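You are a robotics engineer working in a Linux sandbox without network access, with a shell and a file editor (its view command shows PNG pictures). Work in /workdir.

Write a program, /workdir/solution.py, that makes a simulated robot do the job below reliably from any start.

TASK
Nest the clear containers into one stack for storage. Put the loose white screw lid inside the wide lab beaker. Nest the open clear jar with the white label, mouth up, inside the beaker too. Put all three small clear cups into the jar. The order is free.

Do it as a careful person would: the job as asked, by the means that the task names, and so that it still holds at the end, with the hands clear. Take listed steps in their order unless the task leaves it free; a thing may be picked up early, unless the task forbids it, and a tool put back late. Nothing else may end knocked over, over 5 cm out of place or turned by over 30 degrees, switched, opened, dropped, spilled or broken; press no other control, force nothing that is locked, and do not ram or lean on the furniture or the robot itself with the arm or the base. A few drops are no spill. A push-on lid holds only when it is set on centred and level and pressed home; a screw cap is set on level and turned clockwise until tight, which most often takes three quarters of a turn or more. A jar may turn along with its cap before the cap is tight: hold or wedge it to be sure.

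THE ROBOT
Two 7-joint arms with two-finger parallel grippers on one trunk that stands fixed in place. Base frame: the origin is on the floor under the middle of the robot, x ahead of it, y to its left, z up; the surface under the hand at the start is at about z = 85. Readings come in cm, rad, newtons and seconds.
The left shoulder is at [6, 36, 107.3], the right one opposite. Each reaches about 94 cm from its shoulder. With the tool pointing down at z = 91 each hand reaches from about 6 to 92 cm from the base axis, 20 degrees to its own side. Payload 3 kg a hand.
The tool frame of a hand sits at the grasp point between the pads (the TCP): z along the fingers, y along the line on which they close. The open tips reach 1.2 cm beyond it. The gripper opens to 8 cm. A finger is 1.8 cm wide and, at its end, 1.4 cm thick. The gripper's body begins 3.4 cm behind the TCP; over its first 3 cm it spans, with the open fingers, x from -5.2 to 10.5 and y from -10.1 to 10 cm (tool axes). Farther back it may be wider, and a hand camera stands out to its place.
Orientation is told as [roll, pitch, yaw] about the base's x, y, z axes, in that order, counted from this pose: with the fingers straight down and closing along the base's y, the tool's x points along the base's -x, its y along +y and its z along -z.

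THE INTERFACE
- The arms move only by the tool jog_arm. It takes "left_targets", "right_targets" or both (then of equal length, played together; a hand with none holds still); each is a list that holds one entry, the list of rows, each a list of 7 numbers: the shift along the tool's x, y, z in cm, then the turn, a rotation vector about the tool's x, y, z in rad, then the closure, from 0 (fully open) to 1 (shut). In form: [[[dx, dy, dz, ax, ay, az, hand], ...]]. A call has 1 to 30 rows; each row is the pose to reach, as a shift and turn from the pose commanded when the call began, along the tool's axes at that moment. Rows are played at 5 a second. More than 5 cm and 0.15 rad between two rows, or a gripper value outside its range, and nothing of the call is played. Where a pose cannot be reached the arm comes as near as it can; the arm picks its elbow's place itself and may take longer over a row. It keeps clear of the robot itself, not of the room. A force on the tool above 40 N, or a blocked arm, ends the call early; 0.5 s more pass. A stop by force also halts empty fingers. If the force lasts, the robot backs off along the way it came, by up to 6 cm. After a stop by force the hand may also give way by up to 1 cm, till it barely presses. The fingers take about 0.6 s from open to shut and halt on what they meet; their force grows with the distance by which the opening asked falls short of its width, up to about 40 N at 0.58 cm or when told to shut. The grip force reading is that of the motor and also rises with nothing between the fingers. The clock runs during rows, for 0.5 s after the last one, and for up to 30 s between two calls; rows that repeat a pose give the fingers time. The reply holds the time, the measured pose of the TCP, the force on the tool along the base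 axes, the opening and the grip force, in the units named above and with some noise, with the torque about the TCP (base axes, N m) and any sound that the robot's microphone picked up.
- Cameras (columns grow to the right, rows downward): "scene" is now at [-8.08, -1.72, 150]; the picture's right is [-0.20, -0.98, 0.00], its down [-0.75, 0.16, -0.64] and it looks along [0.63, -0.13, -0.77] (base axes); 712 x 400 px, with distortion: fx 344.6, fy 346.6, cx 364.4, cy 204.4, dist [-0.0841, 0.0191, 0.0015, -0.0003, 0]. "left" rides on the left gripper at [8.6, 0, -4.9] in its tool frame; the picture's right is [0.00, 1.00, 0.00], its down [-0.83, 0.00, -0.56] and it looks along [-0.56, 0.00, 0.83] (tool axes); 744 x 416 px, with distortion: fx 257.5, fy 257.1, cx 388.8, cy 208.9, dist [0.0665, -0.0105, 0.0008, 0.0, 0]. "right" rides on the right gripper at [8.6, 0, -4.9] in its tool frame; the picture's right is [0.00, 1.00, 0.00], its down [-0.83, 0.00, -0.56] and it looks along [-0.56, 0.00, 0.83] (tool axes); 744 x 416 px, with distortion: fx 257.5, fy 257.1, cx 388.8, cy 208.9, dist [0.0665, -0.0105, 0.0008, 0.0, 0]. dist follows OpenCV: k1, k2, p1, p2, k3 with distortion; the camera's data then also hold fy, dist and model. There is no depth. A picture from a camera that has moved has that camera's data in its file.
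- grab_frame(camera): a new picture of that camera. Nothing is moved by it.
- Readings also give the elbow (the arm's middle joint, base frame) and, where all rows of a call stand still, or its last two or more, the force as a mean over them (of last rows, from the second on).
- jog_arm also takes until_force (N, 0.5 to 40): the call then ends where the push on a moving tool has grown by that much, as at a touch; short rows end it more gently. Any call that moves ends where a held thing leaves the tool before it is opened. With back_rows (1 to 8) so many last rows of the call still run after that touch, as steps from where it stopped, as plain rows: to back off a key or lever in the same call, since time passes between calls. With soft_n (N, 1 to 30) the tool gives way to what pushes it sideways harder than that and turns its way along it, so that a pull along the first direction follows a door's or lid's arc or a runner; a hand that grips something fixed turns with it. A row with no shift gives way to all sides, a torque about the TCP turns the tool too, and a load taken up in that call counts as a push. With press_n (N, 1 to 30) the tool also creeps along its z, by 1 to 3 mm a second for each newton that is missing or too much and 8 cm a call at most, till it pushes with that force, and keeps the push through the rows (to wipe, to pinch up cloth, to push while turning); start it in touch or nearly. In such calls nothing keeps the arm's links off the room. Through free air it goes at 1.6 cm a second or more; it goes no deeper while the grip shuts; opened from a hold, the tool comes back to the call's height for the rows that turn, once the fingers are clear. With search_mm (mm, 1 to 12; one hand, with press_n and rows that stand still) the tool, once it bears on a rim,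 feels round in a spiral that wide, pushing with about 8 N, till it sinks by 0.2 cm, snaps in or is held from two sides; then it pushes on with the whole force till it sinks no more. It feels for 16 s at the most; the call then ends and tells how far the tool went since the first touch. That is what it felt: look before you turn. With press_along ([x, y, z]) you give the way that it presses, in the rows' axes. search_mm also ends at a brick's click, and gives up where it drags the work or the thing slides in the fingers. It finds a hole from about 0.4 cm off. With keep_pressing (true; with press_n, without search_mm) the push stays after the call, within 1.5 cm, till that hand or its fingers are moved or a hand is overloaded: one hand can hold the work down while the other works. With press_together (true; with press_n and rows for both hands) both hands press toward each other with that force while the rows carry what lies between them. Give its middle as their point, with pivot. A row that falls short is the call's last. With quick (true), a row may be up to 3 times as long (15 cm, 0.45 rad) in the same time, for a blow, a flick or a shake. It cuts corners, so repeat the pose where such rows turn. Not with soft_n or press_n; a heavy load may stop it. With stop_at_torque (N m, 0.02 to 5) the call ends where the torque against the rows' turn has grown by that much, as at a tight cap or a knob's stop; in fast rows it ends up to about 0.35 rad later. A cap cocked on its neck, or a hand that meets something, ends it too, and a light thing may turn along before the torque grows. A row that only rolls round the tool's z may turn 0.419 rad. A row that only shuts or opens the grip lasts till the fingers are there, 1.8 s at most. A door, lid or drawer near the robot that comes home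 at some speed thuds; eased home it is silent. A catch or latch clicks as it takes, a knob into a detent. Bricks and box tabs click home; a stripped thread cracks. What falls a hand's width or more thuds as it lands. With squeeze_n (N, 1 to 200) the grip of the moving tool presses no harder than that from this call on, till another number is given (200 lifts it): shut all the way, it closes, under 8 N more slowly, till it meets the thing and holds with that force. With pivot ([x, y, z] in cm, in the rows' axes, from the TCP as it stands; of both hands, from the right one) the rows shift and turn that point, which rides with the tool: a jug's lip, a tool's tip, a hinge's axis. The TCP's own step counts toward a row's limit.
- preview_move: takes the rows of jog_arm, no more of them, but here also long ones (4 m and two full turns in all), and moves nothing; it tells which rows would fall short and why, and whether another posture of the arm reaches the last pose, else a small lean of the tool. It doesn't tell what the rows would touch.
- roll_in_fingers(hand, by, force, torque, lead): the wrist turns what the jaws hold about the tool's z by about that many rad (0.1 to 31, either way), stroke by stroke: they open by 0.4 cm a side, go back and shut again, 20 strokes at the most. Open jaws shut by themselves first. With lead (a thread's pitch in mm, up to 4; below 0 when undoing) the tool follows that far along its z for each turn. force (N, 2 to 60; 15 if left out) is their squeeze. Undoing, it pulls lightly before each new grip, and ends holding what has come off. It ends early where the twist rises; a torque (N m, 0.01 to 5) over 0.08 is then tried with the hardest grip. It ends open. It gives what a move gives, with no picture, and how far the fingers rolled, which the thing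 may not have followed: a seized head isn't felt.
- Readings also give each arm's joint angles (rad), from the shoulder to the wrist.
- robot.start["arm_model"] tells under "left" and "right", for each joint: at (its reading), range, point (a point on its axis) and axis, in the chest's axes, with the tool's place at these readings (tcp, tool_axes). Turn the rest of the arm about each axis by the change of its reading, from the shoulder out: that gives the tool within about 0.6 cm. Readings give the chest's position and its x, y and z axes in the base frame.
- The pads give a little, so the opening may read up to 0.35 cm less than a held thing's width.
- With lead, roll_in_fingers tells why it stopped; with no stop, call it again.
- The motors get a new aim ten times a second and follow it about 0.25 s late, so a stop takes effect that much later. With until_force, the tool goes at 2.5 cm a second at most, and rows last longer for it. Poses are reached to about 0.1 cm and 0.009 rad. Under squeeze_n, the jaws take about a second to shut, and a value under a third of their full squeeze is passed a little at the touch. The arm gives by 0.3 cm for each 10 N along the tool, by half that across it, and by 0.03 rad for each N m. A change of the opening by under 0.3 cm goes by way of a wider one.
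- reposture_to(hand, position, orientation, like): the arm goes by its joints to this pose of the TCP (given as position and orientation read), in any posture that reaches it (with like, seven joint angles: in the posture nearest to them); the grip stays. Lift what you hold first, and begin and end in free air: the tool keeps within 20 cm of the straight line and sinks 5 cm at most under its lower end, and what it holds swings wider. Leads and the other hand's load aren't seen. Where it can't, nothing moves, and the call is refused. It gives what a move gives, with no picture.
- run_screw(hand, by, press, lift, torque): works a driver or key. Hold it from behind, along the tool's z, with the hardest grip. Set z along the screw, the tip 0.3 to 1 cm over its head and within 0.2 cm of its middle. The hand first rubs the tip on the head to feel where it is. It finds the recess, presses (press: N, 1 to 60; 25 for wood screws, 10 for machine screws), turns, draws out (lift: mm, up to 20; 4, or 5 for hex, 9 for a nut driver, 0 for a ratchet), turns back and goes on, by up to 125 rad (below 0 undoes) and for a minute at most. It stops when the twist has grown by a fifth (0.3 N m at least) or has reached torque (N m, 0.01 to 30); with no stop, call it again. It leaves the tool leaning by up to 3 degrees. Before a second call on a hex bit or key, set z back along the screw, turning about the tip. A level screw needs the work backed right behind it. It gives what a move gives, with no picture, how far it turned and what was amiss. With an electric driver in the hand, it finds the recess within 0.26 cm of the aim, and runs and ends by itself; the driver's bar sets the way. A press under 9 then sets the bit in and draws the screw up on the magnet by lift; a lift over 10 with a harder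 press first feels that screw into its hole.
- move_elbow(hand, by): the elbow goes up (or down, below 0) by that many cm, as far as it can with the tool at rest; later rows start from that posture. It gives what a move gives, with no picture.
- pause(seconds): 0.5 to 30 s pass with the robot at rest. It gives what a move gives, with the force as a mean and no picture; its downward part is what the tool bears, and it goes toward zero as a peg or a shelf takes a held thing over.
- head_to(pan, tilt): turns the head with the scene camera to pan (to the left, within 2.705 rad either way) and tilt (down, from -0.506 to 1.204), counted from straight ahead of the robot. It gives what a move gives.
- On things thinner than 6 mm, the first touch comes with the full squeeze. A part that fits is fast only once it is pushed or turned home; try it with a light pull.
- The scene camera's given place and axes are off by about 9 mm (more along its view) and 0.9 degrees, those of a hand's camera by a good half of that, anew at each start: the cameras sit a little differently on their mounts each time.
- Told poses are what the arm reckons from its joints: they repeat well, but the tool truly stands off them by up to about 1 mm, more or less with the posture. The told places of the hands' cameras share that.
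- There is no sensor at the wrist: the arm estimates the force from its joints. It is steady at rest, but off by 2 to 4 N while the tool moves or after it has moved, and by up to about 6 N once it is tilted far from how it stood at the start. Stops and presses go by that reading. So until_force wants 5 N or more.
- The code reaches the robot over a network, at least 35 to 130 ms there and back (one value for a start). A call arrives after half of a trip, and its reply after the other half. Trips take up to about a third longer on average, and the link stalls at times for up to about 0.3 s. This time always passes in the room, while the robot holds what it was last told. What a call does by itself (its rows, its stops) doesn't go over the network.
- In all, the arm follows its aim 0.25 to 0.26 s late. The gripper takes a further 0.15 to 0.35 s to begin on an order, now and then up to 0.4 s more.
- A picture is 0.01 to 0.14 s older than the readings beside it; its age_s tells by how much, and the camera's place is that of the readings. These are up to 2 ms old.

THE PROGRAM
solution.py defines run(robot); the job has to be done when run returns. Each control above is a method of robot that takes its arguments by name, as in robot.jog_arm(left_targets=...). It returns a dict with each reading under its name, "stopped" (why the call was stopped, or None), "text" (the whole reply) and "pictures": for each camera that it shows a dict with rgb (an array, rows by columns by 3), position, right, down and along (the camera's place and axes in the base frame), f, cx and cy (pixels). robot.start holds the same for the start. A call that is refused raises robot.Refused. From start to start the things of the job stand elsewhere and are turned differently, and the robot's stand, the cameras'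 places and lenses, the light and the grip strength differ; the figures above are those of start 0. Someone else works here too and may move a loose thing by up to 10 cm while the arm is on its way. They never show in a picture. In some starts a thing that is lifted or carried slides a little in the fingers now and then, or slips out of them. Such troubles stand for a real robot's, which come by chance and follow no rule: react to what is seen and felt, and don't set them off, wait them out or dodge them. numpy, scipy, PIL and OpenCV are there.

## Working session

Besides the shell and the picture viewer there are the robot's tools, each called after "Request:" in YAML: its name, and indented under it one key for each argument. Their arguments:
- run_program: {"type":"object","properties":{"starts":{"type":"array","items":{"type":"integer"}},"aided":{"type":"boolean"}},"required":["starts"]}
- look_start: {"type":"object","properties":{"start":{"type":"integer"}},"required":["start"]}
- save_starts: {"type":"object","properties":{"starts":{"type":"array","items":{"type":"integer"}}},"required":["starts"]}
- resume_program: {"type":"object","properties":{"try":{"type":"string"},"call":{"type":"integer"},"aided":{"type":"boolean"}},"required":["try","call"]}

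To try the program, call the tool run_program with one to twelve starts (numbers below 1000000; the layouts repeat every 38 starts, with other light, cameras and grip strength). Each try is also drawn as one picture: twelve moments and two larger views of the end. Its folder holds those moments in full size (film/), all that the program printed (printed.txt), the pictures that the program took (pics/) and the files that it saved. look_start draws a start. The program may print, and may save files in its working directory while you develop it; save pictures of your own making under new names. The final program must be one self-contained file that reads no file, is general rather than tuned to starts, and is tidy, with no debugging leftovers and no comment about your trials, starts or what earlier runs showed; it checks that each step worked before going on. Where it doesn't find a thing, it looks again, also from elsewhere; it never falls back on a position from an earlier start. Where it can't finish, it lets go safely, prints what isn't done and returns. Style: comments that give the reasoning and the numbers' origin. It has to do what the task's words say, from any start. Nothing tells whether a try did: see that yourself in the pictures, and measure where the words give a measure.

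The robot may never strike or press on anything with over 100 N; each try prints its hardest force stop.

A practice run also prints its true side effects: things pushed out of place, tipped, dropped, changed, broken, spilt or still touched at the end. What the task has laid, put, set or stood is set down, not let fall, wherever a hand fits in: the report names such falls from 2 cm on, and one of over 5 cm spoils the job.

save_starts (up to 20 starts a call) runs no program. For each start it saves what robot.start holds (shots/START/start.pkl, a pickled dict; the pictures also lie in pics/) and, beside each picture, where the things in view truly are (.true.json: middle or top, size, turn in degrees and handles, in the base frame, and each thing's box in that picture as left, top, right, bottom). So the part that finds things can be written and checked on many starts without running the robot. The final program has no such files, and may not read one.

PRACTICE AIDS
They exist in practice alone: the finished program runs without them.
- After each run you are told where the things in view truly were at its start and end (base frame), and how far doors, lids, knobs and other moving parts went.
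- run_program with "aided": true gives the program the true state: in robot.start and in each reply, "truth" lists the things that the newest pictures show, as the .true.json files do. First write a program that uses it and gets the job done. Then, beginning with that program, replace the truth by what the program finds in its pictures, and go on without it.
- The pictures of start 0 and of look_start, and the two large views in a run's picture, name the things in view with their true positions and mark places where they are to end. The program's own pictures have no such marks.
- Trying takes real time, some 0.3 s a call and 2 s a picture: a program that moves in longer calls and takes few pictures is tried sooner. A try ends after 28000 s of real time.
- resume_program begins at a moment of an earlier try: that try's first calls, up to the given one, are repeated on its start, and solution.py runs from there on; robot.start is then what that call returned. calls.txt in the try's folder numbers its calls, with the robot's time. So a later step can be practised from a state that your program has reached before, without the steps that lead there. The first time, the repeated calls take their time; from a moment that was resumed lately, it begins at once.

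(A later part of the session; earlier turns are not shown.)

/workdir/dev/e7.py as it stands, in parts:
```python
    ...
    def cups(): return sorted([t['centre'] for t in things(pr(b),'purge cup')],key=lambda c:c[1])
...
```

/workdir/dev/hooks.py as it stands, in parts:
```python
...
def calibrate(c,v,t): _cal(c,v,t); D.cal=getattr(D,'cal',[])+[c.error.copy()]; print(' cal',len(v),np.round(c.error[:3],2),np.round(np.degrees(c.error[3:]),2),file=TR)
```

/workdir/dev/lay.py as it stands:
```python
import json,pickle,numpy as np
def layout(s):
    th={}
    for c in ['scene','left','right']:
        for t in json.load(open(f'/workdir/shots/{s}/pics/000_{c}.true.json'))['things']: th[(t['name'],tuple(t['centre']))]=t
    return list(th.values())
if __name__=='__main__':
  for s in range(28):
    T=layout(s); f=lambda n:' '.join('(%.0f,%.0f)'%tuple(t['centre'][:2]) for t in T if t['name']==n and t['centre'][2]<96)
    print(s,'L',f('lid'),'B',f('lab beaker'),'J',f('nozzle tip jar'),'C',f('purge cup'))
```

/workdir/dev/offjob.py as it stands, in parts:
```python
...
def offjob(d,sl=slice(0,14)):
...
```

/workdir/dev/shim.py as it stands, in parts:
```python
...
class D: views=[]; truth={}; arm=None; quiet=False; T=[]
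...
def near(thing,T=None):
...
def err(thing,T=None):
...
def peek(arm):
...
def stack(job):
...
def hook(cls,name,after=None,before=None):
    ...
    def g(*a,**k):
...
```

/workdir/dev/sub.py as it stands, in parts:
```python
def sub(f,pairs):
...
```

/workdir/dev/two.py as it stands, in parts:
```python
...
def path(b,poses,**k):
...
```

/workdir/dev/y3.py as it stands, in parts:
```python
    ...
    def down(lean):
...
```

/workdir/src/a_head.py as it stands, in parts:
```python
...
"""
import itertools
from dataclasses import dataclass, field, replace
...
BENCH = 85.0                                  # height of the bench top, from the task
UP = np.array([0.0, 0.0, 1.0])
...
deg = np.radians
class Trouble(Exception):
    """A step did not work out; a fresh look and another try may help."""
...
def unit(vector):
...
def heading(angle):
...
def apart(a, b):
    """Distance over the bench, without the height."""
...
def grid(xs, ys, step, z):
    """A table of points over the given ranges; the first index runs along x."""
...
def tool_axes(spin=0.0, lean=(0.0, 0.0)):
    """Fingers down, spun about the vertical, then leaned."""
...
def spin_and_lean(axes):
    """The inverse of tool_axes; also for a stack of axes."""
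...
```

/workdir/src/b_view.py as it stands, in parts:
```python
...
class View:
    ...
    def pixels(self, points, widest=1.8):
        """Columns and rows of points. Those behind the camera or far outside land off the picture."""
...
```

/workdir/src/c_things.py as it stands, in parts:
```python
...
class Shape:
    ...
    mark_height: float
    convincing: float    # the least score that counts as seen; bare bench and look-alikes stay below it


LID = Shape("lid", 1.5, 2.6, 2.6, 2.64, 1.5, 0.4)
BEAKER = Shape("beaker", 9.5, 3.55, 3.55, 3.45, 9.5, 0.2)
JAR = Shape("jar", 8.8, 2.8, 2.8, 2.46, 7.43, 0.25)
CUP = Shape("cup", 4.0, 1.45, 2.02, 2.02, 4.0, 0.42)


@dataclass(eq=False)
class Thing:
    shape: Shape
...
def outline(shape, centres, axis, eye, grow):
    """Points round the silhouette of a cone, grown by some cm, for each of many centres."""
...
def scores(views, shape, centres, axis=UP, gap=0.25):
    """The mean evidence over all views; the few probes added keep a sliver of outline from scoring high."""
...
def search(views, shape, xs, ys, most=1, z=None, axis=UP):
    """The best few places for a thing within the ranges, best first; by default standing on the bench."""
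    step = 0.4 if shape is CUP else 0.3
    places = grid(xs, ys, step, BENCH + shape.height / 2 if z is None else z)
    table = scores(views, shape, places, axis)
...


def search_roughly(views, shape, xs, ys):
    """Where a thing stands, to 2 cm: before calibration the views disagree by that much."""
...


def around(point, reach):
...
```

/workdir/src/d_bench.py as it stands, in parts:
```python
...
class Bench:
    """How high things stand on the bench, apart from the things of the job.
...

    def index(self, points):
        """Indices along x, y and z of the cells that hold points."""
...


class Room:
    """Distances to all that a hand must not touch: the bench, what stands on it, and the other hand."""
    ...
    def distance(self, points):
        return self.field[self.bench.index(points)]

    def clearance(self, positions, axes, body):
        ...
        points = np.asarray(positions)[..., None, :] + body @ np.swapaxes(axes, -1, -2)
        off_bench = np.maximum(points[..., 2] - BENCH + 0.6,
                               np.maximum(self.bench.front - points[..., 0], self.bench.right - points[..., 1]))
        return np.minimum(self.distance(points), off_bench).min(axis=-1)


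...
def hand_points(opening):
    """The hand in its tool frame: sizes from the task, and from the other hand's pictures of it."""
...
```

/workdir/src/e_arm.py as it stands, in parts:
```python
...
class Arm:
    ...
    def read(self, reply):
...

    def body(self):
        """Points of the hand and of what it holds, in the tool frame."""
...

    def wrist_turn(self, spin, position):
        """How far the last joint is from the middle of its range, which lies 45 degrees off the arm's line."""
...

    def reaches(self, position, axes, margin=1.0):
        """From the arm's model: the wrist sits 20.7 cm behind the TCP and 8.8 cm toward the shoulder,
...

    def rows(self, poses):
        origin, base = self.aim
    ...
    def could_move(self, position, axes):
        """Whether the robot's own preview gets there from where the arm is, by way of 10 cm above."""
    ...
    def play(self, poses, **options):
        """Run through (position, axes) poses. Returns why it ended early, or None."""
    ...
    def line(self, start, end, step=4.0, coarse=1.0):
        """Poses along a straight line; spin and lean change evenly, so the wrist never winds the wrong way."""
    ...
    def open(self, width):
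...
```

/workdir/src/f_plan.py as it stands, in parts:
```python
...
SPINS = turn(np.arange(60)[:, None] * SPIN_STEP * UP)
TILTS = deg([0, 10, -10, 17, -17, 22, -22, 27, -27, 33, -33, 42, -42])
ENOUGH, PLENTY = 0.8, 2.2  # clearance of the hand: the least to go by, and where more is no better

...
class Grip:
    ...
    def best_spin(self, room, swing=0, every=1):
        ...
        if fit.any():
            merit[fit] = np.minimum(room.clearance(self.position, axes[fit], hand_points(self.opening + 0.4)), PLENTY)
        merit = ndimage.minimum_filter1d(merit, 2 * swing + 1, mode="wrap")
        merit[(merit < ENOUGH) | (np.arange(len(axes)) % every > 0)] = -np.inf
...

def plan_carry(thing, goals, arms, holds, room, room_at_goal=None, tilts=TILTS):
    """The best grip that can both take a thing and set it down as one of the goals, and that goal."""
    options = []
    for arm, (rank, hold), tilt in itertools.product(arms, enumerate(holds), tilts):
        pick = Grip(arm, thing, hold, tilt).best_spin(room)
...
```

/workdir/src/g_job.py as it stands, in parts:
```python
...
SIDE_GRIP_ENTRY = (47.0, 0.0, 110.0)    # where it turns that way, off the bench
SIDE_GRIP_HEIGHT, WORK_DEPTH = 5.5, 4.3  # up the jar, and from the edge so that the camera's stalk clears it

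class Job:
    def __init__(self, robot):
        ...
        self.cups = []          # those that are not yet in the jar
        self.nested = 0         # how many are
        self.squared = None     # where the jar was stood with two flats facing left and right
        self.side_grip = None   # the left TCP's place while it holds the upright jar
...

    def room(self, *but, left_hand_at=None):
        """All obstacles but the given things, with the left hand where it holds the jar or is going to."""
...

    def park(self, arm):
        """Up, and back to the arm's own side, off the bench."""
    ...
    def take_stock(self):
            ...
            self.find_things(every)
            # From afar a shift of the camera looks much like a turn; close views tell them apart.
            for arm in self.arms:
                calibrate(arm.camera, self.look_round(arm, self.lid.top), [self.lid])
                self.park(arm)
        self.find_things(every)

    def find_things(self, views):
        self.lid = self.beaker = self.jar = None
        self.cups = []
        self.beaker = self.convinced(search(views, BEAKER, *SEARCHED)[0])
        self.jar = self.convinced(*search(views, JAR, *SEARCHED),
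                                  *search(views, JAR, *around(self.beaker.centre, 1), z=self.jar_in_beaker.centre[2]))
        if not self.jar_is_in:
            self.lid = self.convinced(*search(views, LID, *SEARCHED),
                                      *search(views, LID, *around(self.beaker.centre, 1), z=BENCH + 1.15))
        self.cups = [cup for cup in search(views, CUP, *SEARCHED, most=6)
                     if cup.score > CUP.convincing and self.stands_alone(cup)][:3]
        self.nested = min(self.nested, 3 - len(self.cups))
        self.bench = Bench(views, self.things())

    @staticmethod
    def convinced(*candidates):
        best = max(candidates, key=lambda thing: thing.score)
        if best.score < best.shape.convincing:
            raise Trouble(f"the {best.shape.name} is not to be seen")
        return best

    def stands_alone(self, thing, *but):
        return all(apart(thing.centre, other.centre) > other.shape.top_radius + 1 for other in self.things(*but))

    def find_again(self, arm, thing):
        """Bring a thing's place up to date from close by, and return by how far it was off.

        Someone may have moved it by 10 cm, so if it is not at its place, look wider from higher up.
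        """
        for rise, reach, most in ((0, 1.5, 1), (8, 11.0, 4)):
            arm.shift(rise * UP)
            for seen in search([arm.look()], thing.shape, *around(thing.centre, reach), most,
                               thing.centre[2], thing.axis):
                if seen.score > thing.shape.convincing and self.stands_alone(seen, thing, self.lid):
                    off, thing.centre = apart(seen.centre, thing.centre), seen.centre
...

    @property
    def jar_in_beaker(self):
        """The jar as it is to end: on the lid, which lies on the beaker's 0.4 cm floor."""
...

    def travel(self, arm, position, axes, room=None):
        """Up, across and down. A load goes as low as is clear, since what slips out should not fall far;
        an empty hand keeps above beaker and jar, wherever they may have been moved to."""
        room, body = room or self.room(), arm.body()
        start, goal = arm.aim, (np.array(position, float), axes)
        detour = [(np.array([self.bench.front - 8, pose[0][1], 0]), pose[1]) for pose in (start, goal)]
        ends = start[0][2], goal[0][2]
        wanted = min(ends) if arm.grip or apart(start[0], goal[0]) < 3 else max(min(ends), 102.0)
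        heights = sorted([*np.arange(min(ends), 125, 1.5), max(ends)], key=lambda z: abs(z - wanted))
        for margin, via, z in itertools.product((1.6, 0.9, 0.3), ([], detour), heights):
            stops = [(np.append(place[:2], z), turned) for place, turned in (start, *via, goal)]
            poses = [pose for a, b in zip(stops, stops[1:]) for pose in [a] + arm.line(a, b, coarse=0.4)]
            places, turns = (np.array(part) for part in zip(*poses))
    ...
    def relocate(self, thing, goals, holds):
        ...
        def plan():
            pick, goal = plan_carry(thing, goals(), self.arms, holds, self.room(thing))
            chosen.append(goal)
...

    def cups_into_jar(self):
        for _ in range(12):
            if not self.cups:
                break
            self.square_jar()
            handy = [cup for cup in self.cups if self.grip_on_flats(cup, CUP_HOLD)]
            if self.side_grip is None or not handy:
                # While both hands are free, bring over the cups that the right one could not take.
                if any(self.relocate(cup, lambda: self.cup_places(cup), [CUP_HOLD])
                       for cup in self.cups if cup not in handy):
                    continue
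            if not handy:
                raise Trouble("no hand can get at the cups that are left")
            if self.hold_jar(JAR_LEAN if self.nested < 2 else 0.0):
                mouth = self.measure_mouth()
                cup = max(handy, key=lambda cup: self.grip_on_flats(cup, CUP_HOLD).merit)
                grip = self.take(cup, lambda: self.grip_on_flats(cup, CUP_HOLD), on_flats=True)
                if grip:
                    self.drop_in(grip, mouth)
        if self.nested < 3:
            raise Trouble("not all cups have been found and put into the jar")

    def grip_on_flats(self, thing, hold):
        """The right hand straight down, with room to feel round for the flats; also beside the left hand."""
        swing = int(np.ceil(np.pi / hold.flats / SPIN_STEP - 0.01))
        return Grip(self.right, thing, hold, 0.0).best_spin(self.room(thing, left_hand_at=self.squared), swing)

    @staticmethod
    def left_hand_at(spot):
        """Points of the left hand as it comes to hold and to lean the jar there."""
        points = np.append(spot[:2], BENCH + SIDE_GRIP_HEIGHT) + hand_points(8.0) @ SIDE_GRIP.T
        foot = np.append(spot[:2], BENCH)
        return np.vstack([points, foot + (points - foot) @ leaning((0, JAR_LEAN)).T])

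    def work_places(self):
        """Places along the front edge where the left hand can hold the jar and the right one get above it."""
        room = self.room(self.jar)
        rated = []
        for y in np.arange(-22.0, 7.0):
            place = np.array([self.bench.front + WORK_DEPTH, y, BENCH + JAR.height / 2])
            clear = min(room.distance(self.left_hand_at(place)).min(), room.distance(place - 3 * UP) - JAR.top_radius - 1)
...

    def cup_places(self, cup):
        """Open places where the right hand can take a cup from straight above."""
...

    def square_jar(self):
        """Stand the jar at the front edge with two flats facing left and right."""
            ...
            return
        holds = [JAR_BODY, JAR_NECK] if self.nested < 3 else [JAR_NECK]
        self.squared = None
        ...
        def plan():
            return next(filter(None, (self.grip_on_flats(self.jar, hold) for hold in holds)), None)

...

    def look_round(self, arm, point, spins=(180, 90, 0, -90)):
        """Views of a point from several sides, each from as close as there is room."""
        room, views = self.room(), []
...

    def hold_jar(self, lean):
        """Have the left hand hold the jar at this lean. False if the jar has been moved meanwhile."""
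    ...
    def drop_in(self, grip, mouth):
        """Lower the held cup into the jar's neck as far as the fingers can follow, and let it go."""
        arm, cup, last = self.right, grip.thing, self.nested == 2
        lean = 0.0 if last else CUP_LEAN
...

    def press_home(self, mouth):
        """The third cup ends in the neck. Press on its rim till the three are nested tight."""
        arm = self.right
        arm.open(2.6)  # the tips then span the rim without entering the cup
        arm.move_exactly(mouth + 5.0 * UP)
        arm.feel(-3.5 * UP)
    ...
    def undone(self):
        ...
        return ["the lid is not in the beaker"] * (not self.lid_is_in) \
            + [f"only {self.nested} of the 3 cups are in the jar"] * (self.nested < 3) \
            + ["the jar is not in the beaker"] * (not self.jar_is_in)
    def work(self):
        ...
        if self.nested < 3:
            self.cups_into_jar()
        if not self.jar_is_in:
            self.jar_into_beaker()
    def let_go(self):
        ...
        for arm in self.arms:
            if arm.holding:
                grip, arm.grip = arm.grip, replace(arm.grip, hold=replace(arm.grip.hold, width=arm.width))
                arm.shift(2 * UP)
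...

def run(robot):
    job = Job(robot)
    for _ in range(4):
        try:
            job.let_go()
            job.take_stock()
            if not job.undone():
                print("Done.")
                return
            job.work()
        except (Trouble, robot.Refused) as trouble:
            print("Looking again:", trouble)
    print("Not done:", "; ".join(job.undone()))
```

```bash
cd /workdir && cat dev/offjob.py dev/sub.py dev/mont.py | cut -c1-240; cat > dev/t16.py <<'E'
import sys; exec(open('/workdir/dev/offjob.py').read())
import pickle
for d in ('057_start26','057_start1'):
    V=pickle.load(open('runs/%s/views.pkl'%d,'rb')); print(d,len(V),''.join(v[0][0] for v in V))
    print({(tuple(t['centre']),t['tilt'],t['yaw']) for v in V[-14:] for t in v[2] if t['name']=='purge cup'})
E
python3 dev/t16.py; python3 dev/lay.py | cut -c1-200
```

```text
exec(open('/workdir/dev/off.py').read()); exec(compile(open('src/g_job.py').read(),'g','exec'))
class Fake:
    start={h+k:v for h,s in(('left',1),('right',-1)) for k,v in(('_position',[45,38*s,120]),('_orientation',[0,0,0]),('_grip_width',8),('_wrist_force',[0,0,0]))}
    def preview_move(s,**k): return {'text':''}
def offjob(d,sl=slice(0,14)):
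    cams,views,T=load(d); j=Job(Fake()); j.left.camera,j.right.camera=cams['left'],cams['right']
    C=[l for l in open(d+'/trace.txt') if l.startswith(' cal')]
    for c,l in((cams['left'],C[2]),(cams['right'],C[-1])):
        e=np.array(l.replace('[',' ').replace(']',' ').split()[2:],float); c.error=np.r_[e[:3],deg(e[3:])]
    j.find_things(views[sl]); return j,views
def sub(f,pairs):
    f='/workdir/src/'+f; s=open(f).read()
    for a,b in pairs:
        if isinstance(a,tuple):
            i=s.index(a[0]); j=s.index(a[1],i) if a[1] else len(s); s=s[:i]+b+s[j:]
        else:
            assert a in s,(f,a); s=s.replace(a,b)
    open(f,'w').write(s)
import cv2,numpy as np,glob,sys
d=sys.argv[1]; a=int(sys.argv[2]); n=int(sys.argv[3]); cols=int(sys.argv[4]) if len(sys.argv)>4 else 2
pat=sys.argv[5] if len(sys.argv)>5 else '*'
fs=sorted(f for f in glob.glob(d+'/pics/'+pat+'.png') if not f.split('/')[-1].startswith('000'))
print(len(fs)); fs=fs[a:a+n] if a>=0 else fs[a:][:n]
W=1488//cols; H=W*416//744
ims=[]
for f in fs:
    im=cv2.resize(cv2.imread(f),(W,H),interpolation=cv2.INTER_AREA); cv2.putText(im,f.split('/')[-1],(3,14),0,.5,(0,255,255),1); ims.append(im)
while len(ims)%cols: ims.append(ims[0]*0)
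cv2.imwrite('v/m.png',np.vstack([np.hstack(ims[i:i+cols]) for i in range(0,len(ims),cols)]))
057_start26 77 lllllllrrrrrrrlllrrrllllrrrrrrrlllllllrrrrrrrrrrrlllllllrrrrrrrlllllllrrrrrrr
{((69.5, -6.5, 87.5), 5, 145.0), ((79.3, -0.7, 87.0), 0, -59.0), ((67.5, -33.5, 87.0), 0, -13.0)}
057_start1 73 lllllllrrrrrrrlllrrrlllrrrrrlrlllllllrrrrrrrrrrrlllllllrrrrrrrrrrrrrrrrrr
{((73.3, -22.7, 87.0), 0, -25.0), ((69.7, -7.3, 88.0), 6, -130.0), ((90.4, -27.7, 86.7), 84, 131.0), ((81.4, -26.8, 87.0), 0, 88.0)}
0 L (66,-8) B (64,3) J (63,16) C (71,13) (72,-24) (73,-13)
1 L (71,2) B (74,16) J (80,-6) C (78,1) (89,-6) (89,4)
2 L (61,-8) B (63,4) J (67,14) C (74,1) (66,-22) (61,-39)
3 L (66,-8) B (66,24) J (66,12) C (74,-8) (77,5) (70,-22)
4 L (66,-8) B (74,1) J (73,-9) C (69,14) (70,-17) (85,-5)
5 L (66,-3) B (72,22) J (82,7) C (74,-2) (73,-23) (62,5)
6 L (71,2) B (83,4) J (76,33) C (77,20) (94,-28) (70,-13)
7 L (61,-8) B (75,-7) J (66,11) C (58,6) (63,-30) (79,-35)
8 L (71,2) B (72,20) J (89,-6) C (77,-1) (89,2) (76,-12)
9 L (66,2) B (75,14) J (77,2) C (68,22) (85,-29) (73,-20)
10 L (61,2) B (68,32) J (70,12) C (75,4) (79,-25) (57,-18)
11 L (61,-8) B (65,20) J (77,7) C (58,0) (85,-22) (71,-5)
12 L (71,-3) B (76,10) J (68,22) C (78,-1) (77,-19) (70,-15)
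13 L (61,2) B (72,10) J (58,20) C (69,20) (65,-24) (76,-2)
14 L (66,-8) B (80,3) J (70,14) C (81,-10) (89,-30) (70,-23)
15 L (71,-3) B (76,11) J (87,9) C (86,2) (81,-33) (89,-12)
16 L (66,-8) B (72,6) J (71,15) C (79,-5) (84,-15) (66,-20)
17 L (71,-8) B (73,9) J (77,18) C (78,-7) (71,-36) (71,-22)
18 L (71,-3) B (74,20) J (85,8) C (83,-1) (71,-31) (77,-12)
19 L (61,-8) B (60,13) J (64,3) C (68,-7) (65,-25) (59,-26)
20 L (61,-3) B (61,19) J (69,-8) C (75,-2) (73,-30) (60,-23)
21 L (66,2) B (65,22) J (80,-3) C (72,8) (70,-15) (68,-24)
22 L (71,-8) B (74,1) J (69,16) C (85,-11) (74,-20) (73,-34)
23 L (71,-3) B (72,17) J (82,7) C (83,-1) (86,-10) (68,-26)
24 L (66,-3) B (68,23) J (81,8) C (78,-5) (70,-23) (76,-30)
25 L (61,-3) B (68,26) J (68,14) C (60,17) (72,-9) (58,-12)
26 L (71,-3) B (76,7) J (78,16) C (79,-1) (71,-26) (68,-34)
27 L (66,-3) B (64,28) J (76,8) C (63,7) (83,-4) (75,-12)
```

```bash
cd /workdir && cat dev/off.py | cut -c1-240; cat > dev/t16.py <<'E'
import sys,time; exec(open('/workdir/dev/offjob.py').read())
j,views=offjob('runs/057_start26',slice(0,14))
for c in search(views[:14],CUP,*SEARCHED,most=6): print(c.centre.round(1),round(c.score,2))
c=Thing(CUP,np.array([67.5,-33.5,87.])); print([round(float(scores([v],CUP,c.centre[None])[0]),2) for v in views[:14]], j.bench.front,j.bench.right)
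V=pickle.load(open('runs/057_start26/views.pkl','rb')); ims=[]
for v,raw in zip(views[:14],V):
    u,w=v.pixels(c.centre[None]); u,w=int(u[0]),int(w[0])
    if 0<u<744 and 0<w<416:
        im=cv2.copyMakeBorder(raw[1]['rgb'],50,50,50,50,0)[w:w+100,u:u+100]; ims.append(cv2.resize(im,(200,200)))
cv2.imwrite('v/m.png',np.hstack(ims)[...,::-1])
j,views=offjob('runs/057_start1',slice(0,14)); S=views[-25:-11]; print(''.join('l' if v.camera is j.left.camera else 'r' for v in S))
print({(tuple(t['centre']),t['tilt'],t['yaw']) for v in pickle.load(open('runs/057_start1/views.pkl','rb'))[-25:-11] for t in v[2] if t['name']=='purge cup'})
for c in search(S,CUP,*SEARCHED,most=6): print(c.centre.round(1),round(c.score,2))
E
python3 dev/t16.py
```

```text
import pickle,glob,sys,time,os,warnings
warnings.simplefilter('ignore')
os.chdir('/workdir')
for f in sorted(glob.glob('src/[a-f]_*.py')): exec(compile(open(f).read(),f,'exec'))
def load(d):
    V=pickle.load(open(d+'/views.pkl','rb')); cams={'left':Camera(),'right':Camera()}
    views=[View(p,cams[h],*pose) for h,p,t,pose in V]; T={}
    for v,x in zip(views,V): v.rgb=x[1]['rgb']; v.truth=x[2]
    for h,p,t,pose in V:
        for k in t: T[(k['name'],tuple(k['centre']))]=k
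    for c in cams.values(): learn_mat(c,[v for v in views if v.camera is c][:6])
    N={'lid':'lid','lab beaker':'beaker','nozzle tip jar':'jar','purge cup':'cup'}; TT={}
    for k in T.values():
        if k['name'] in N and k['centre'][2]<95: TT.setdefault(N[k['name']],[]).append(np.array(k['centre']))
    return cams,views,TT
[ 71.2 -26.5  87. ] 0.81
[79.2 -0.8 87. ] 0.77
[ 67.4 -33.7  87. ] 0.4
[94.3 -7.5 87. ] 0.38
[76.1 15.7 87. ] 0.34
[69.5 -2.9 87. ] 0.32
[0.23, 0.26, 0.41, 0.2, 0.17, 0.3, 0.22, 0.48, 0.0, 0.29, 0.59, 0.56, 0.14, 0.34] 65.30000000000031 -36.89999999999973
lllllllrrrrrrr
{((73.3, -22.7, 87.0), 0, -25.0), ((90.4, -27.7, 86.7), 84, 131.0), ((81.4, -26.8, 87.0), 0, 88.0)}
[ 73.2 -22.8  87. ] 0.81
[ 81.4 -26.9  87. ] 0.64
[ 90.3 -28.4  87. ] 0.37
[94.3 -1.9 87. ] 0.35
[73.2 13.9 87. ] 0.34
[73.2  1.1 87. ] 0.28
```

View /workdir/v/m.png

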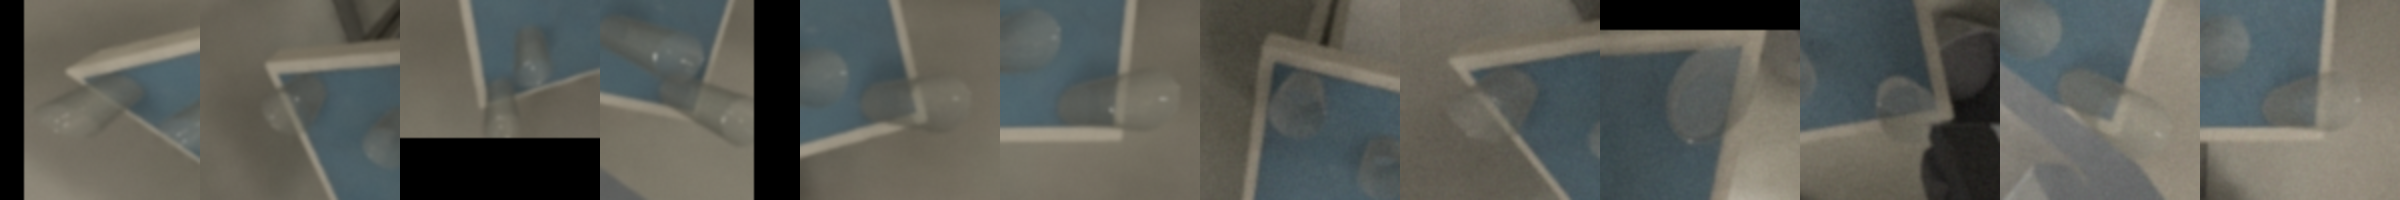

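```bash
cd /workdir && cat > dev/t17.py <<'E'
import sys,time; exec(open('/workdir/dev/offjob.py').read())
_ev=evidence
MODE=0
def evidence(view,shape,centres,axis,gap):
    if shape is not CUP or MODE==0: return _ev(view,shape,centres,axis,gap)
    pi,po=outline(shape,centres,axis,view.position,(-gap,gap))
    inside,outside=view.read(view.paleness,pi),view.read(view.paleness,po)
    step=np.tanh((inside-outside)/0.25)*(np.abs(outside)<0.45)
    r=step*np.clip((1.15-inside)/0.2,0,1)-0.5*(np.abs(inside)<0.08)
    if MODE==1: r[np.abs(outside)>=0.45]=np.nan
    if MODE==2:
        e=view.position; g=e+(po-e)*((BENCH-e[2])/(po[...,2:]-e[2]))
        r[(g[...,0]<B.front+1)|(g[...,1]<B.right+1)]=np.nan
    return r
def poses():
    return [UP,-UP]+[np.append(heading(a)*np.cos(deg(8)),np.sin(deg(8))) for a in np.arange(12)*np.pi/6]
seen=set()
for d in sorted(glob.glob('runs/05[0-7]*'))[::-1]:
    if not os.path.exists(d+'/views.pkl') or d.split('_')[1] in seen: continue
    try: j,views=offjob(d)
    except Exception as e: print(d,'skip',type(e)); continue
    seen.add(d.split('_')[1]); B=j.bench
    sets=[views[:14]]+([views[-25:-11]] if d.endswith('057_start1') else [])
    for S in sets:
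      T=np.array(list({tuple(t['centre']) for v in S for t in v.truth if t['name']=='purge cup'})); out=d[5:]
      for MODE in (0,1,2):
        C=[c for c in search(S,CUP,*SEARCHED,most=8) if all(apart(c.centre,o.centre)>o.shape.top_radius+1 for o in (j.lid,j.jar,j.beaker))]
        tr=[c for c in C if apart(T,c.centre).min()<1.5]; fa=[c for c in C if c not in tr]
        out+=' | '+' '.join('%.0f'%(100*c.score) for c in tr)+' /%.0f'%(100*fa[0].score)
      MODE=2; out+=' || '
      for c in tr[-1:]+fa[:2]:
        sc=[search(S,CUP,*around(c.centre,1.6),z=87. if abs(a[2])>.9 else 86.7,axis=a)[0] for a in poses()]; k=2+np.argmax([s.score for s in sc[2:]])
        out+='u%.0f i%.0f l%.0f(%d); '%(100*sc[0].score,100*sc[1].score,100*sc[k].score,(k-2)*30)
      print(out,flush=True); MODE=0
E
timeout 570 python3 dev/t17.py
```

```text
057_start8 | 82 72 68 /32 | 82 78 77 /75 | 82 72 68 /61 || u68 i47 l53(0); u62 i61 l69(90); u60 i65 l67(90); 
057_start6 | 84 80 63 /36 | 85 84 81 /77 | 86 84 80 /58 || u80 i47 l48(60); u59 i61 l68(90); u58 i64 l64(90); 
057_start26 | 81 77 40 /38 | 85 82 77 /78 | 83 77 75 /66 || u75 i53 l67(240); u66 i58 l62(300); u65 i56 l61(270); 
057_start19 | 86 83 75 /36 | 86 85 84 /82 | 86 86 83 /69 || u83 i47 l44(300); u69 i59 l69(270); u69 i63 l70(270); 
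057_start15 | 82 75 57 /38 | 85 82 82 /77 | 82 79 75 /69 || u75 i53 l54(0); u69 i61 l71(270); u69 i58 l73(270); 
057_start1 | 81 70 65 /36 | 81 81 81 /76 | 81 70 65 /63 || u65 i39 l39(300); u64 i60 l69(90); u63 i65 l68(90); 
057_start1 | 81 64 37 /35 | 85 83 67 /78 | 84 84 52 /55 || u52 i51 l76(30); u55 i63 l69(90); u55 i62 l69(90); 
056_start57 | 85 82 74 /37 | 85 84 82 /81 | 85 85 82 /66 || u82 i46 l42(0); u57 i54 l65(270); u67 i55 l67(270); 
```

```bash
cd /workdir && cp -r src dev/src_v1 && cat > dev/p1.py <<'E'
exec(open('dev/sub.py').read())
sub('c_things.py',[
('''    convincing: float    # the least score that counts as seen; bare bench and look-alikes stay below it
''','''    convincing: float    # the least score that counts as seen; bare bench and look-alikes stay below it

    def lying(self, angle):
        """Its axis when it lies on its side with the mouth toward angle."""
        return unit(np.append(heading(angle), (self.top_radius - self.foot_radius) / self.height))

    def resting(self, axis):
        """The height of its centre when it touches the bench with this axis."""
        across, along = np.hypot(*axis[:2]), axis[2] * self.height / 2
        return BENCH + max(self.foot_radius * across + along, self.top_radius * across - along)
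'''),
("BENCH + shape.height / 2 if z is None else z","shape.resting(axis) if z is None else z"),
('''def search_roughly(''','''def search_any_way_up(views, shape, xs, ys):
    """The best pose for a thing that may have fallen: upright, upside down or on its side."""
    def best(axes, xs, ys):
        return max((search(views, shape, xs, ys, axis=axis)[0] for axis in axes), key=lambda thing: thing.score)

    thing = best([UP, -UP] + [shape.lying(angle) for angle in deg(np.arange(0, 360, 30))], xs, ys)
    if abs(thing.axis[2]) > 0.9:
        return thing
    angles = np.arctan2(thing.axis[1], thing.axis[0]) + deg(np.arange(-20, 21, 5))
    return best([shape.lying(angle) for angle in angles], *around(thing.centre, 0.8))


def search_roughly('''),
])
sub('d_bench.py',[
('''        return self.field[self.bench.index(points)]
''','''        return self.field[self.bench.index(points)] + np.maximum(points[..., 2] - self.bench.CEILING - 6, 0)
'''),
('''    def index(self, points):''','''    def inside(self, points):
        """How far points are from the nearer edge; below 0 off the bench."""
        return np.minimum(points[..., 0] - self.front, points[..., 1] - self.right)

    def index(self, points):'''),
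(("        off_bench = np.maximum(points","        return np.minimum(self.distance(points), off"),'''        off_bench = np.maximum(points[..., 2] - BENCH + 0.6, -self.bench.inside(points))
'''),
])
sub('e_arm.py',[
(("    @property\n    def holding","    def body"),""),
(("    def reaches(","    def rows("),'''    def wrist(self, position, axes):
        """From the arm's model: the wrist sits 20.7 cm behind the TCP and 8.8 cm toward the shoulder."""
        fingers = axes[..., 2]
        way = self.shoulder - position
        return position - 20.7 * fingers + 8.8 * unit(way - (way * fingers).sum(axis=-1, keepdims=True) * fingers)

    def reaches(self, position, axes, margin=1.0):
        """The wrist gets 71.9 cm from the shoulder, and the last joint turns 164 degrees each way."""
        stretch = np.linalg.norm(self.wrist(position, axes) - self.shoulder, axis=-1)
        turned = np.abs(self.wrist_turn(spin_and_lean(axes)[0], position))
        return (stretch < 71.9 - 0.8 * margin) & (turned < deg(164 - 14 * margin))

    def clearance(self, room, position, axes, body):
        """Of the hand's body and of the forearm, 13 cm thick, which at its lowest points at the shoulder."""
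        wrist = self.wrist(position, axes)[..., None, :]
        forearm = wrist + np.arange(0, 25, 3)[:, None] * unit(self.shoulder - wrist)
        return np.minimum(room.clearance(position, axes, body), room.distance(forearm).min(axis=-1) - 6.5)

'''),
])
sub('f_plan.py',[
('''TILTS = deg([0, 10, -10, 17, -17, 22, -22, 27, -27, 33, -33, 42, -42])
''','''# Small tilts add reach. The larger ones take a thing that lies on its side or stands on its head.
TILTS = np.unique(deg(np.outer([0, 10, 17, 22, 27, 33, 42, 60, 82, 105, 153, 160], [1, -1])))
'''),
('''            merit[fit] = np.minimum(room.clearance(self.position, axes[fit], hand_points(self.opening + 0.4)), PLENTY)
''','''            body = hand_points(self.opening + 0.4)
            merit[fit] = np.minimum(self.arm.clearance(room, self.position, axes[fit], body), PLENTY)
'''),
(", room_at_goal=None, tilts=TILTS):",", room_at_goal=None):"),("enumerate(holds), tilts)","enumerate(holds), TILTS)"),
('''def plan_carry(''','''def plan_route(arm, goal, room, pitfalls):
    """Stops on a way up, across and down to a pose, or None.

    A load goes low, so that it would not fall far if it slipped, and keeps off the bench's edges and the
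    pitfalls. An empty hand keeps above beaker and jar, wherever they may have been moved to.
    """
    start, body = arm.aim, arm.body()
    ends, length = np.array([start[0], goal[0]]), apart(start[0], goal[0])
    if arm.grip:  # what is held by its top goes high enough to fall clear of the fingers
        wanted = arm.grip.position[2] + (3.0 if arm.grip.hold.bite < 2 else 1.6)
    else:
        wanted = ends[:, 2].min() if length < 3 else max(ends[:, 2].min(), 102.0)
    halfway = arm.line(start, goal, coarse=0.1)
    place, turned = halfway[len(halfway) // 2]
    detours = [(0, []), (10, [(np.array([room.bench.front - 8, pose[0][1]]), pose[1]) for pose in (start, goal)])]
    detours += [(2 + far / 3, [(place[:2] + far * heading(angle), turned)])
                for far in (7, 14) for angle in deg(np.arange(0, 360, 60))]
    heights = [*np.arange(ends[:, 2].min(), 125, 1.5), ends[:, 2].max(), max(wanted, ends[:, 2].min())]
    best, least = None, np.inf
    for cost, via, z in sorted(((cost + abs(z - wanted), via, z) for cost, via in detours for z in heights),
                               key=lambda option: option[0]):
        if cost >= least:
            break
        stops = [(np.append(place[:2], z), turned) for place, turned in (start, *via, goal)]
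        poses = [pose for a, b in zip(stops, stops[1:]) for pose in [a] + arm.line(a, b, coarse=0.4)]
        places, turns = (np.array(part) for part in zip(*poses))
        between = places[apart(places[:, None], ends).min(axis=1) > 3]
        if arm.grip and ((room.bench.inside(between) < 2).any() or any((apart(between, pit) < 6).any() for pit in pitfalls)):
            cost += 25
        if cost < least and arm.reaches(places, turns, margin=0.3).all():
            clear = arm.clearance(room, places, turns, body).min()
            cost += 15 * max(1.6 - clear, 0)
            if clear > 0.3 and cost < least:
                best, least = stops + [goal], cost
    return best


def plan_carry('''),
])
sub('g_job.py',[
('''        self.nested = 0         # how many are
''','''        self.nested = 0         # how many have been let go in the jar
        self.seated = 0         # how many of those have been felt to sit right
'''),
(("    def room(self","    def park"),'''    def room(self, *but, jar_held_at=None):
        """All obstacles but the given things, with the left hand where it holds the jar or is going to."""
        things, left_hand = self.things(*but), np.empty((0, 3))
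        if self.side_grip is not None:
            left_hand = self.left.position + self.left.body() @ self.left.axes.T
        elif jar_held_at is not None:
            things, left_hand = things + [Thing(JAR, jar_held_at)], self.left_hand_at(jar_held_at)
        return Room(self.bench, things, left_hand)

    def room_round(self, thing):
        """The obstacles to taking a thing. The jar's neck stands clear of the beaker, if narrowly."""
        return self.room(thing, self.beaker) if thing is self.jar and self.jar_is_in else self.room(thing)

'''),
(("            # From afar a shift","    @staticmethod\n    def convinced"),'''            # From afar a shift of the camera looks much like a turn; close views tell them apart.
            for arm in self.arms:
                landmark = self.lid or self.jar
                calibrate(arm.camera, self.look_round(arm, landmark.top), [landmark])
                self.park(arm)
        for guess in self.find_things(every):
            if len(self.cups) + self.seated < 3 and self.stands_alone(guess):
                self.cups += self.inspect(guess)
                self.bench = Bench(every, self.things())
        self.nested = min(self.nested, 3 - len(self.cups))
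        self.seated = min(self.seated, self.nested)

    def find_things(self, views):
        """Note all that is plain to see, and return the guesses at cups that need a closer look."""
        self.lid = self.beaker = self.jar = None
        self.cups = []
        self.beaker = self.convinced(search(views, BEAKER, *SEARCHED)[0])
        self.jar = self.convinced(*search(views, JAR, *SEARCHED),
                                  *search(views, JAR, *around(self.beaker.centre, 1), z=self.jar_in_beaker.centre[2]))
        if not self.jar_is_in:
            self.lid = self.convinced(*search(views, LID, *SEARCHED),
                                      *search(views, LID, *around(self.beaker.centre, 1), z=BENCH + 1.15))
        guesses = sorted((search_any_way_up(views, CUP, *around(cup.centre, 1.6))
                          for cup in search(views, CUP, *SEARCHED, most=9) if self.stands_alone(cup)),
                         key=lambda cup: -cup.score)
        self.cups = [cup for cup in guesses if cup.upright and cup.score > 1.2 * CUP.convincing][:3]
        self.bench = Bench(views, self.things())
        return [cup for cup in guesses if cup not in self.cups and self.bench.inside(cup.centre) > 0][:4]

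    def inspect(self, guess):
        """How a cup lies or stands at about this place, from close by; as a list of one or none."""
        arm = self.left if guess.centre[1] > 0 else self.right
        views = self.look_round(arm, guess.centre + 2 * UP)
        self.park(arm)
        seen = [search_any_way_up(views, CUP, *around(guess.centre, 3.0))] if len(views) > 1 else []
        return [cup for cup in seen if cup.score > CUP.convincing]

    def look_round(self, arm, point, spins=(180, 90, 0, -90)):
        """Views of a point from several sides, each from as close and as steeply as the hand can get."""
        room, views = self.room(), []
        arm.open(8.0)
        for spin in spins:
            for lean, distance in itertools.product(deg([0, 18, 32]), np.arange(5, 18, 1.5)):
                axes = tool_axes(deg(spin) * -arm.sign, lean * unit((point - arm.shoulder)[:2]))
                place = point - distance * axes[:, 2]
                if (arm.reaches(place, axes) and arm.clearance(room, place, axes, arm.body()) > 1.6
                        and (not lean or arm.could_move(place, axes))):
                    self.travel(arm, place, axes, room)
                    views.append(arm.look())
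                    break
        return views

'''),
(("    def travel(","    @staticmethod\n    def check_load"),'''    def travel(self, arm, position, axes, room=None):
        # No hand could get a cup out of the beaker again.
        pitfalls = [self.beaker.centre] if arm.grip and arm.grip.thing.shape is CUP else []
        route = plan_route(arm, (np.array(position, float), axes), room or self.room(), pitfalls)
        if route is None:
            raise Trouble(f"no clear way for the {arm.side} hand")
        for place, turned in route:
            if np.linalg.norm(place - arm.aim[0]) + np.abs(turned - arm.aim[1]).max() > 0.01:
                arm.move(place, turned, step=3.0 if arm.grip else 4.5)
                self.check_load(arm)

'''),
("plan_carry(thing, goals(), self.arms, holds, self.room(thing))","plan_carry(thing, goals(), self.arms, holds, self.room_round(thing), self.room(thing))"),
(("    def cups_into_jar","    @staticmethod\n    def left_hand_at"),'''    def cups_into_jar(self):
        for _ in range(30):
            if self.seated < self.nested:
                self.square_jar()
                if self.hold_jar(0.0):
                    self.seat_top_cup()
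            elif self.seated == 3:
                return
            elif not self.cups:
                raise Trouble("not all cups are to be seen")
            # While both hands are free, bring over the cups that the right one could not take later.
            elif self.side_grip is not None or not any(self.make_handy(cup) for cup in self.awkward_cups()):
                self.square_jar()
                self.next_cup_into_jar()
        raise Trouble("the cups don't get into the jar")

    def next_cup_into_jar(self):
        def plan(cup):
            return self.grip_on_flats(cup, CUP_HOLD, self.room(cup, jar_held_at=self.squared))

        best = max(map(plan, self.cups), key=lambda grip: grip.merit)
        if not best:
            if not any(self.make_handy(cup) for cup in self.cups):
                raise Trouble("no hand can get at the cups that are left")
        elif self.hold_jar(JAR_LEAN if self.nested < 2 else 0.0):
            mouth = self.measure_mouth()
            grip = self.take(best.thing, lambda: plan(best.thing), on_flats=True)
            if grip:
                self.drop_in(grip, mouth)

    def grip_on_flats(self, thing, hold, room):
        """The right hand straight down, with room to feel round for the flats."""
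        swing = int(np.ceil(np.pi / hold.flats / SPIN_STEP - 0.01))
        return Grip(self.right, thing, hold, 0.0).best_spin(room, swing)

    def awkward_cups(self):
        """Those that the right hand could not take beside the held jar, even with the other cups gone."""
        room = self.room(self.jar, *self.cups, jar_held_at=self.work_place())
        return [cup for cup in self.cups if not self.grip_on_flats(cup, CUP_HOLD, room)]

    def make_handy(self, cup):
        """Stand a cup in an open place. If it has fallen and no hand can right it in one go, lay it there first."""
        def on_its_side():
            # A cup on its head can be tipped by 72 degrees before the hand meets the bench; it falls the rest.
            axes = [axis for angle in deg([90, 135, 180, 225, 270])
                    for axis in (CUP.lying(angle), np.append(np.sin(deg(72)) * heading(angle), -np.cos(deg(72))))]
            return [Thing(CUP, np.append(place.centre[:2], CUP.resting(axis)), axis)
                    for place in self.cup_places(cup)[:3] for axis in axes]

        if self.relocate(cup, lambda: self.cup_places(cup), [CUP_HOLD]):
            return True
        if cup.upright or not self.relocate(cup, on_its_side, [CUP_HOLD]):
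            return False
        seen = self.inspect(cup)
        self.cups.remove(cup)
        self.cups += seen
        return True

'''),
(("    def cup_places","    def square_jar"),'''    def work_place(self):
        """Where the jar is held, or is going to be."""
        if self.squared is not None:
            return self.squared
        return next((place.centre for place in self.work_places()), None)

    def cup_places(self, cup):
        """Open places, 5 cm apart, where the right hand can take a cup from straight above; the best first."""
        room = self.room(cup, jar_held_at=self.work_place())
        places = grid((self.bench.front + 4, self.bench.front + 20), (self.bench.right + 5, 16), 1.0,
                      BENCH + CUP.height / 2).reshape(-1, 3)
        places = places[room.distance(places) > 4.5]
        rating = np.minimum(room.distance(places), 9.0) - 0.03 * apart(places, cup.centre)
        goals = []
        for place in places[np.argsort(-rating)]:
            if len(goals) < 10 and all(apart(place, goal.centre) > 5 for goal in goals):
                if self.grip_on_flats(Thing(CUP, place), CUP_HOLD, room).merit > 1.0:
                    goals.append(Thing(CUP, place))
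        return goals

'''),
("            return next(filter(None, (self.grip_on_flats(self.jar, hold) for hold in holds)), None)",
"""            room = self.room_round(self.jar)
            return next(filter(None, (self.grip_on_flats(self.jar, hold, room) for hold in holds)), None)"""),
("[JAR_BODY, JAR_NECK] if self.nested < 3 else [JAR_NECK]","[JAR_NECK] if self.nested == 3 or self.jar_is_in else [JAR_BODY, JAR_NECK]"),
(("    def look_round(self, arm, point, spins=(180, 90, 0, -90)):\n        \"\"\"Views of a point from several sides, each from as close as there","    def hold_jar"),""),
(("        arm, cup, last = self.right","    def press_home"),'''        arm, cup = self.right, grip.thing
        lean = CUP_LEAN if self.jar_lean else 0.0
        spin = deg(18)  # half a flat round from the pads there is a corner

        def pose(height, lean):
            axes = tool_axes(spin, (0, lean))
            return mouth - axes @ [grip.aside, 0, height], axes

        # At 4.7 cm the cup's foot is 1 cm above the mouth; at 1.7 the finger tips are 0.5 cm above it.
        above, inside = pose(4.7, (lean + self.jar_lean) / 2), pose(1.7, lean)
        try:
            self.travel(arm, above[0] + UP, above[1], self.room(cup))
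            arm.move_exactly(*above)
            self.check_load(arm)
            if not arm.feel(inside[0] - above[0], inside[1], step=0.4):
                arm.move_exactly(*inside)
            self.check_load(arm)
        finally:
            # A cup that slips out here may have fallen in. It counts till a look finds it elsewhere.
            self.nested += bool(apart(arm.position, mouth) < 3)
        arm.open(5.2)
        self.cups.remove(cup)
        arm.move(*pose(5.0, lean), step=2.0)

    def seat_top_cup(self):
        """A cup may hang in the neck, or perch on the rim of the one below. Feel for that and put it right."""
        mouth = self.measure_mouth()
        if self.nested == 3:
            self.press_home(mouth)
        else:
            # The cup below lies toward the right, where the jar leaned, so the first strokes go that way.
            strokes = [(-1, 0, 30), (-1, -30, 0), (-1, 60, -60), (1, 0, 0), (1, 45, -45), (-1, 15, -15)]
            while self.cup_in_neck(mouth):
                if not strokes:
                    raise Trouble("a cup sticks in the jar's neck")
                side, *angles = strokes.pop(0)
                for angle in deg(angles):
                    self.rub_down(mouth, side, angle)
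        self.seated = self.nested

    def finger_into_neck(self, mouth, side, opening, out, depth):
        """Put one finger in, its pad facing left (side 1) or right and so far out from the middle.
        The other one stays outside. False where there is no room for that, or something is in the way."""
        arm, room = self.right, self.room(self.jar)
        place = mouth + [0, side * (opening / 2 + out), 1.2 - depth]
        if arm.clearance(room, place + [0, side, -1], OVER_THE_NECK, hand_points(opening)) < 0.3:
            return False
        self.travel(arm, place + (depth + 2.0) * UP, OVER_THE_NECK, room)
        arm.open(opening)
        arm.move_exactly(place + (depth + 0.6) * UP)
        return not arm.feel(-(depth + 0.6) * UP, step=0.5)

    def cup_in_neck(self, mouth):
        """Pinch the neck's wall above the collar: that reads 0.48 cm alone, and 0.9 with a cup's wall."""
        arm = self.right
        found = not self.finger_into_neck(mouth, -1, 1.8, 1.1, 1.0) or arm.shut(5.0) > 0.68
        arm.open(1.8)
        arm.shift(3 * UP)
        return found

    def rub_down(self, mouth, side, angle):
        """Press the cup against the neck, lift it off its perch so that its foot swings over, and draw it down."""
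        arm = self.right
        if self.finger_into_neck(mouth, side, 6.0, 0.7, 1.3):
            middle = arm.aim[0]
            arm.shift(np.array([np.sin(angle), side * np.cos(angle), 0]), step=0.4)  # 0.4 cm past contact: 5 N
            arm.shift(0.35 * UP, step=0.2)
            arm.feel(-1.5 * UP, force=10.0)
            arm.move(np.append(middle[:2], arm.position[2] + 0.1))
        arm.shift(4 * UP, step=1.5)

'''),
('''        arm.open(2.6)  # the tips then span the rim without entering the cup
''','''        self.travel(arm, mouth + 6.0 * UP, OVER_THE_NECK)
        arm.open(2.6)  # the tips then span the rim without entering the cup
'''),
('''SIDE_GRIP_HEIGHT, WORK''','''OVER_THE_NECK = tool_axes(np.pi)        # the right hand there, with its camera away from the left hand
SIDE_GRIP_HEIGHT, WORK'''),
('''[f"only {self.nested} of the 3 cups are in the jar"] * (self.nested < 3)''','''[f"only {self.seated} of the 3 cups sit in the jar"] * (self.seated < 3)'''),
('''        if self.nested < 3:
            self.cups_into_jar()
''','''        self.cups_into_jar()
'''),
('''            if arm.holding:
''','''            if arm.grip:
                arm.play([arm.aim] * 12)  # fingers that have lost their load take 2 s to close
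            if arm.grip and arm.width > 2.5:
'''),
(("def run(robot)",None),'''def run(robot):
    job, troubles = Job(robot), []
    for _ in range(12):
        try:
            job.let_go()
            if troubles and troubles.count(troubles[-1]) > 3:
                break
            job.take_stock()
            if not job.undone():
                print("Done.")
                return
            job.work()
        except (Trouble, robot.Refused) as trouble:
            troubles.append(str(trouble))
            print("Looking again:", trouble)
    with contextlib.suppress(Trouble, robot.Refused):
        job.let_go()
    print("Not done:", "; ".join(job.undone()) or "the last check")
'''),
])
sub('a_head.py',[("import itertools","import contextlib\nimport itertools")])
E
python3 dev/p1.py && cat >> dev/hooks.py <<'E'
def _i(r,j,g):
    n=near(g); print(' insp(%.0f,%.0f)s%.0f'%(*g.centre[:2],100*g.score),*['%s s%.0f az%.1f h%.0f T%s'%(err(c),100*c.score,c.axis[2],np.degrees(np.arctan2(c.axis[1],c.axis[0])),near(c) and near(c)['tilt']) for c in r])
hook(Job,'inspect',_i)
def _n(r,j,m):
    if r: peek(j.right); print(' neck',stack(j),end=';')
hook(Job,'cup_in_neck',_n)
def _p(r,j):
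    peek(j.right)
    if j.nested==3 or 'neck' in getattr(D,'x','neck'): print(' seat',' '.join(x.split()[-3] for x in stack(j).split('|') if len(x.split())>3),end=';')
hook(Job,'seat_top_cup',_p)
E
sed -i 's/^hook(Job,.drop_in.,_d)$//' dev/hooks.py; python3 dev/build.py hooks && cat > dev/t18.py <<'E'
import sys,time; exec(open('/workdir/dev/offjob.py').read())
for d in sys.argv[1:]:
    t=time.time(); j,views=offjob('runs/'+d); print(d,'%.1fs'%(time.time()-t),[(c.centre[:2].round(),round(c.score,2),round(c.axis[2],1)) for c in j.find_things(views[:14])][:2])
    j.lid.centre=j.beaker.centre.copy()
    print(' work',j.work_place())
    for c in j.awkward_cups():
        t=time.time(); G=j.cup_places(c); p,g=plan_carry(c,G,j.arms,[CUP_HOLD],j.room(c)); print('  cup',c.centre.round(),len(G),p and (p.arm.side,round(np.degrees(p.tilt)),round(p.merit,1),g.centre.round()),'%.1fs'%(time.time()-t))
E
python3 dev/t18.py 057_start{15,26,8,6,1}
```

```text
057_start15 26.3s [(array([89., 29.]), 0.41, np.float64(0.1)), (array([95., -7.]), 0.38, np.float64(1.0))]
 work [69.8 -6.  89.4]
  cup [ 89. -12.  87.] 6 ('right', 22, np.float64(0.2), array([ 74., -23.,  87.])) 3.1s
  cup [86.  2. 87.] 7 None 2.1s
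057_start26 28.1s [(array([89., 28.]), 0.43, np.float64(0.1)), (array([ 67., -34.]), 0.4, np.float64(1.0))]
 work [69.6 -6.  89.4]
  cup [ 71. -27.  87.] 3 ('right', 10, np.float64(1.8), array([ 74., -19.,  87.])) 2.5s
  cup [79. -1. 87.] 3 ('right', 27, np.float64(1.3), array([ 79., -10.,  87.])) 2.3s
057_start8 28.0s [(array([89., 33.]), 0.44, np.float64(0.1)), (array([ 88., -18.]), 0.34, np.float64(-1.0))]
 work [ 69.6 -22.   89.4]
  cup [ 76. -12.  87.] 4 ('right', 0, np.float64(2.2), array([ 78., -27.,  87.])) 3.0s
  cup [77. -1. 87.] 5 ('left', 10, np.float64(1.9), array([75., -1., 87.])) 2.1s
  cup [89.  1. 87.] 3 None 1.5s
057_start6 26.6s [(array([89., 34.]), 0.45, np.float64(0.1)), (array([95., -3.]), 0.37, np.float64(0.1))]
 work [69.7  6.  89.4]
  cup [77. 20. 87.] 5 ('left', 27, np.float64(1.4), array([ 69., -24.,  87.])) 2.2s
  cup [ 94. -28.  87.] 7 ('right', 33, np.float64(1.3), array([ 76., -26.,  87.])) 1.9s
057_start1 24.8s [(array([89., 34.]), 0.45, np.float64(0.1)), (array([ 88., -19.]), 0.34, np.float64(0.1))]
 work [69.6 -6.  89.4]
  cup [89.  4. 87.] 4 None 2.0s
  cup [78.  1. 87.] 4 ('right', 27, np.float64(1.0), array([ 74., -22.,  87.])) 2.3s
  cup [89. -6. 87.] 4 None 2.0s
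```

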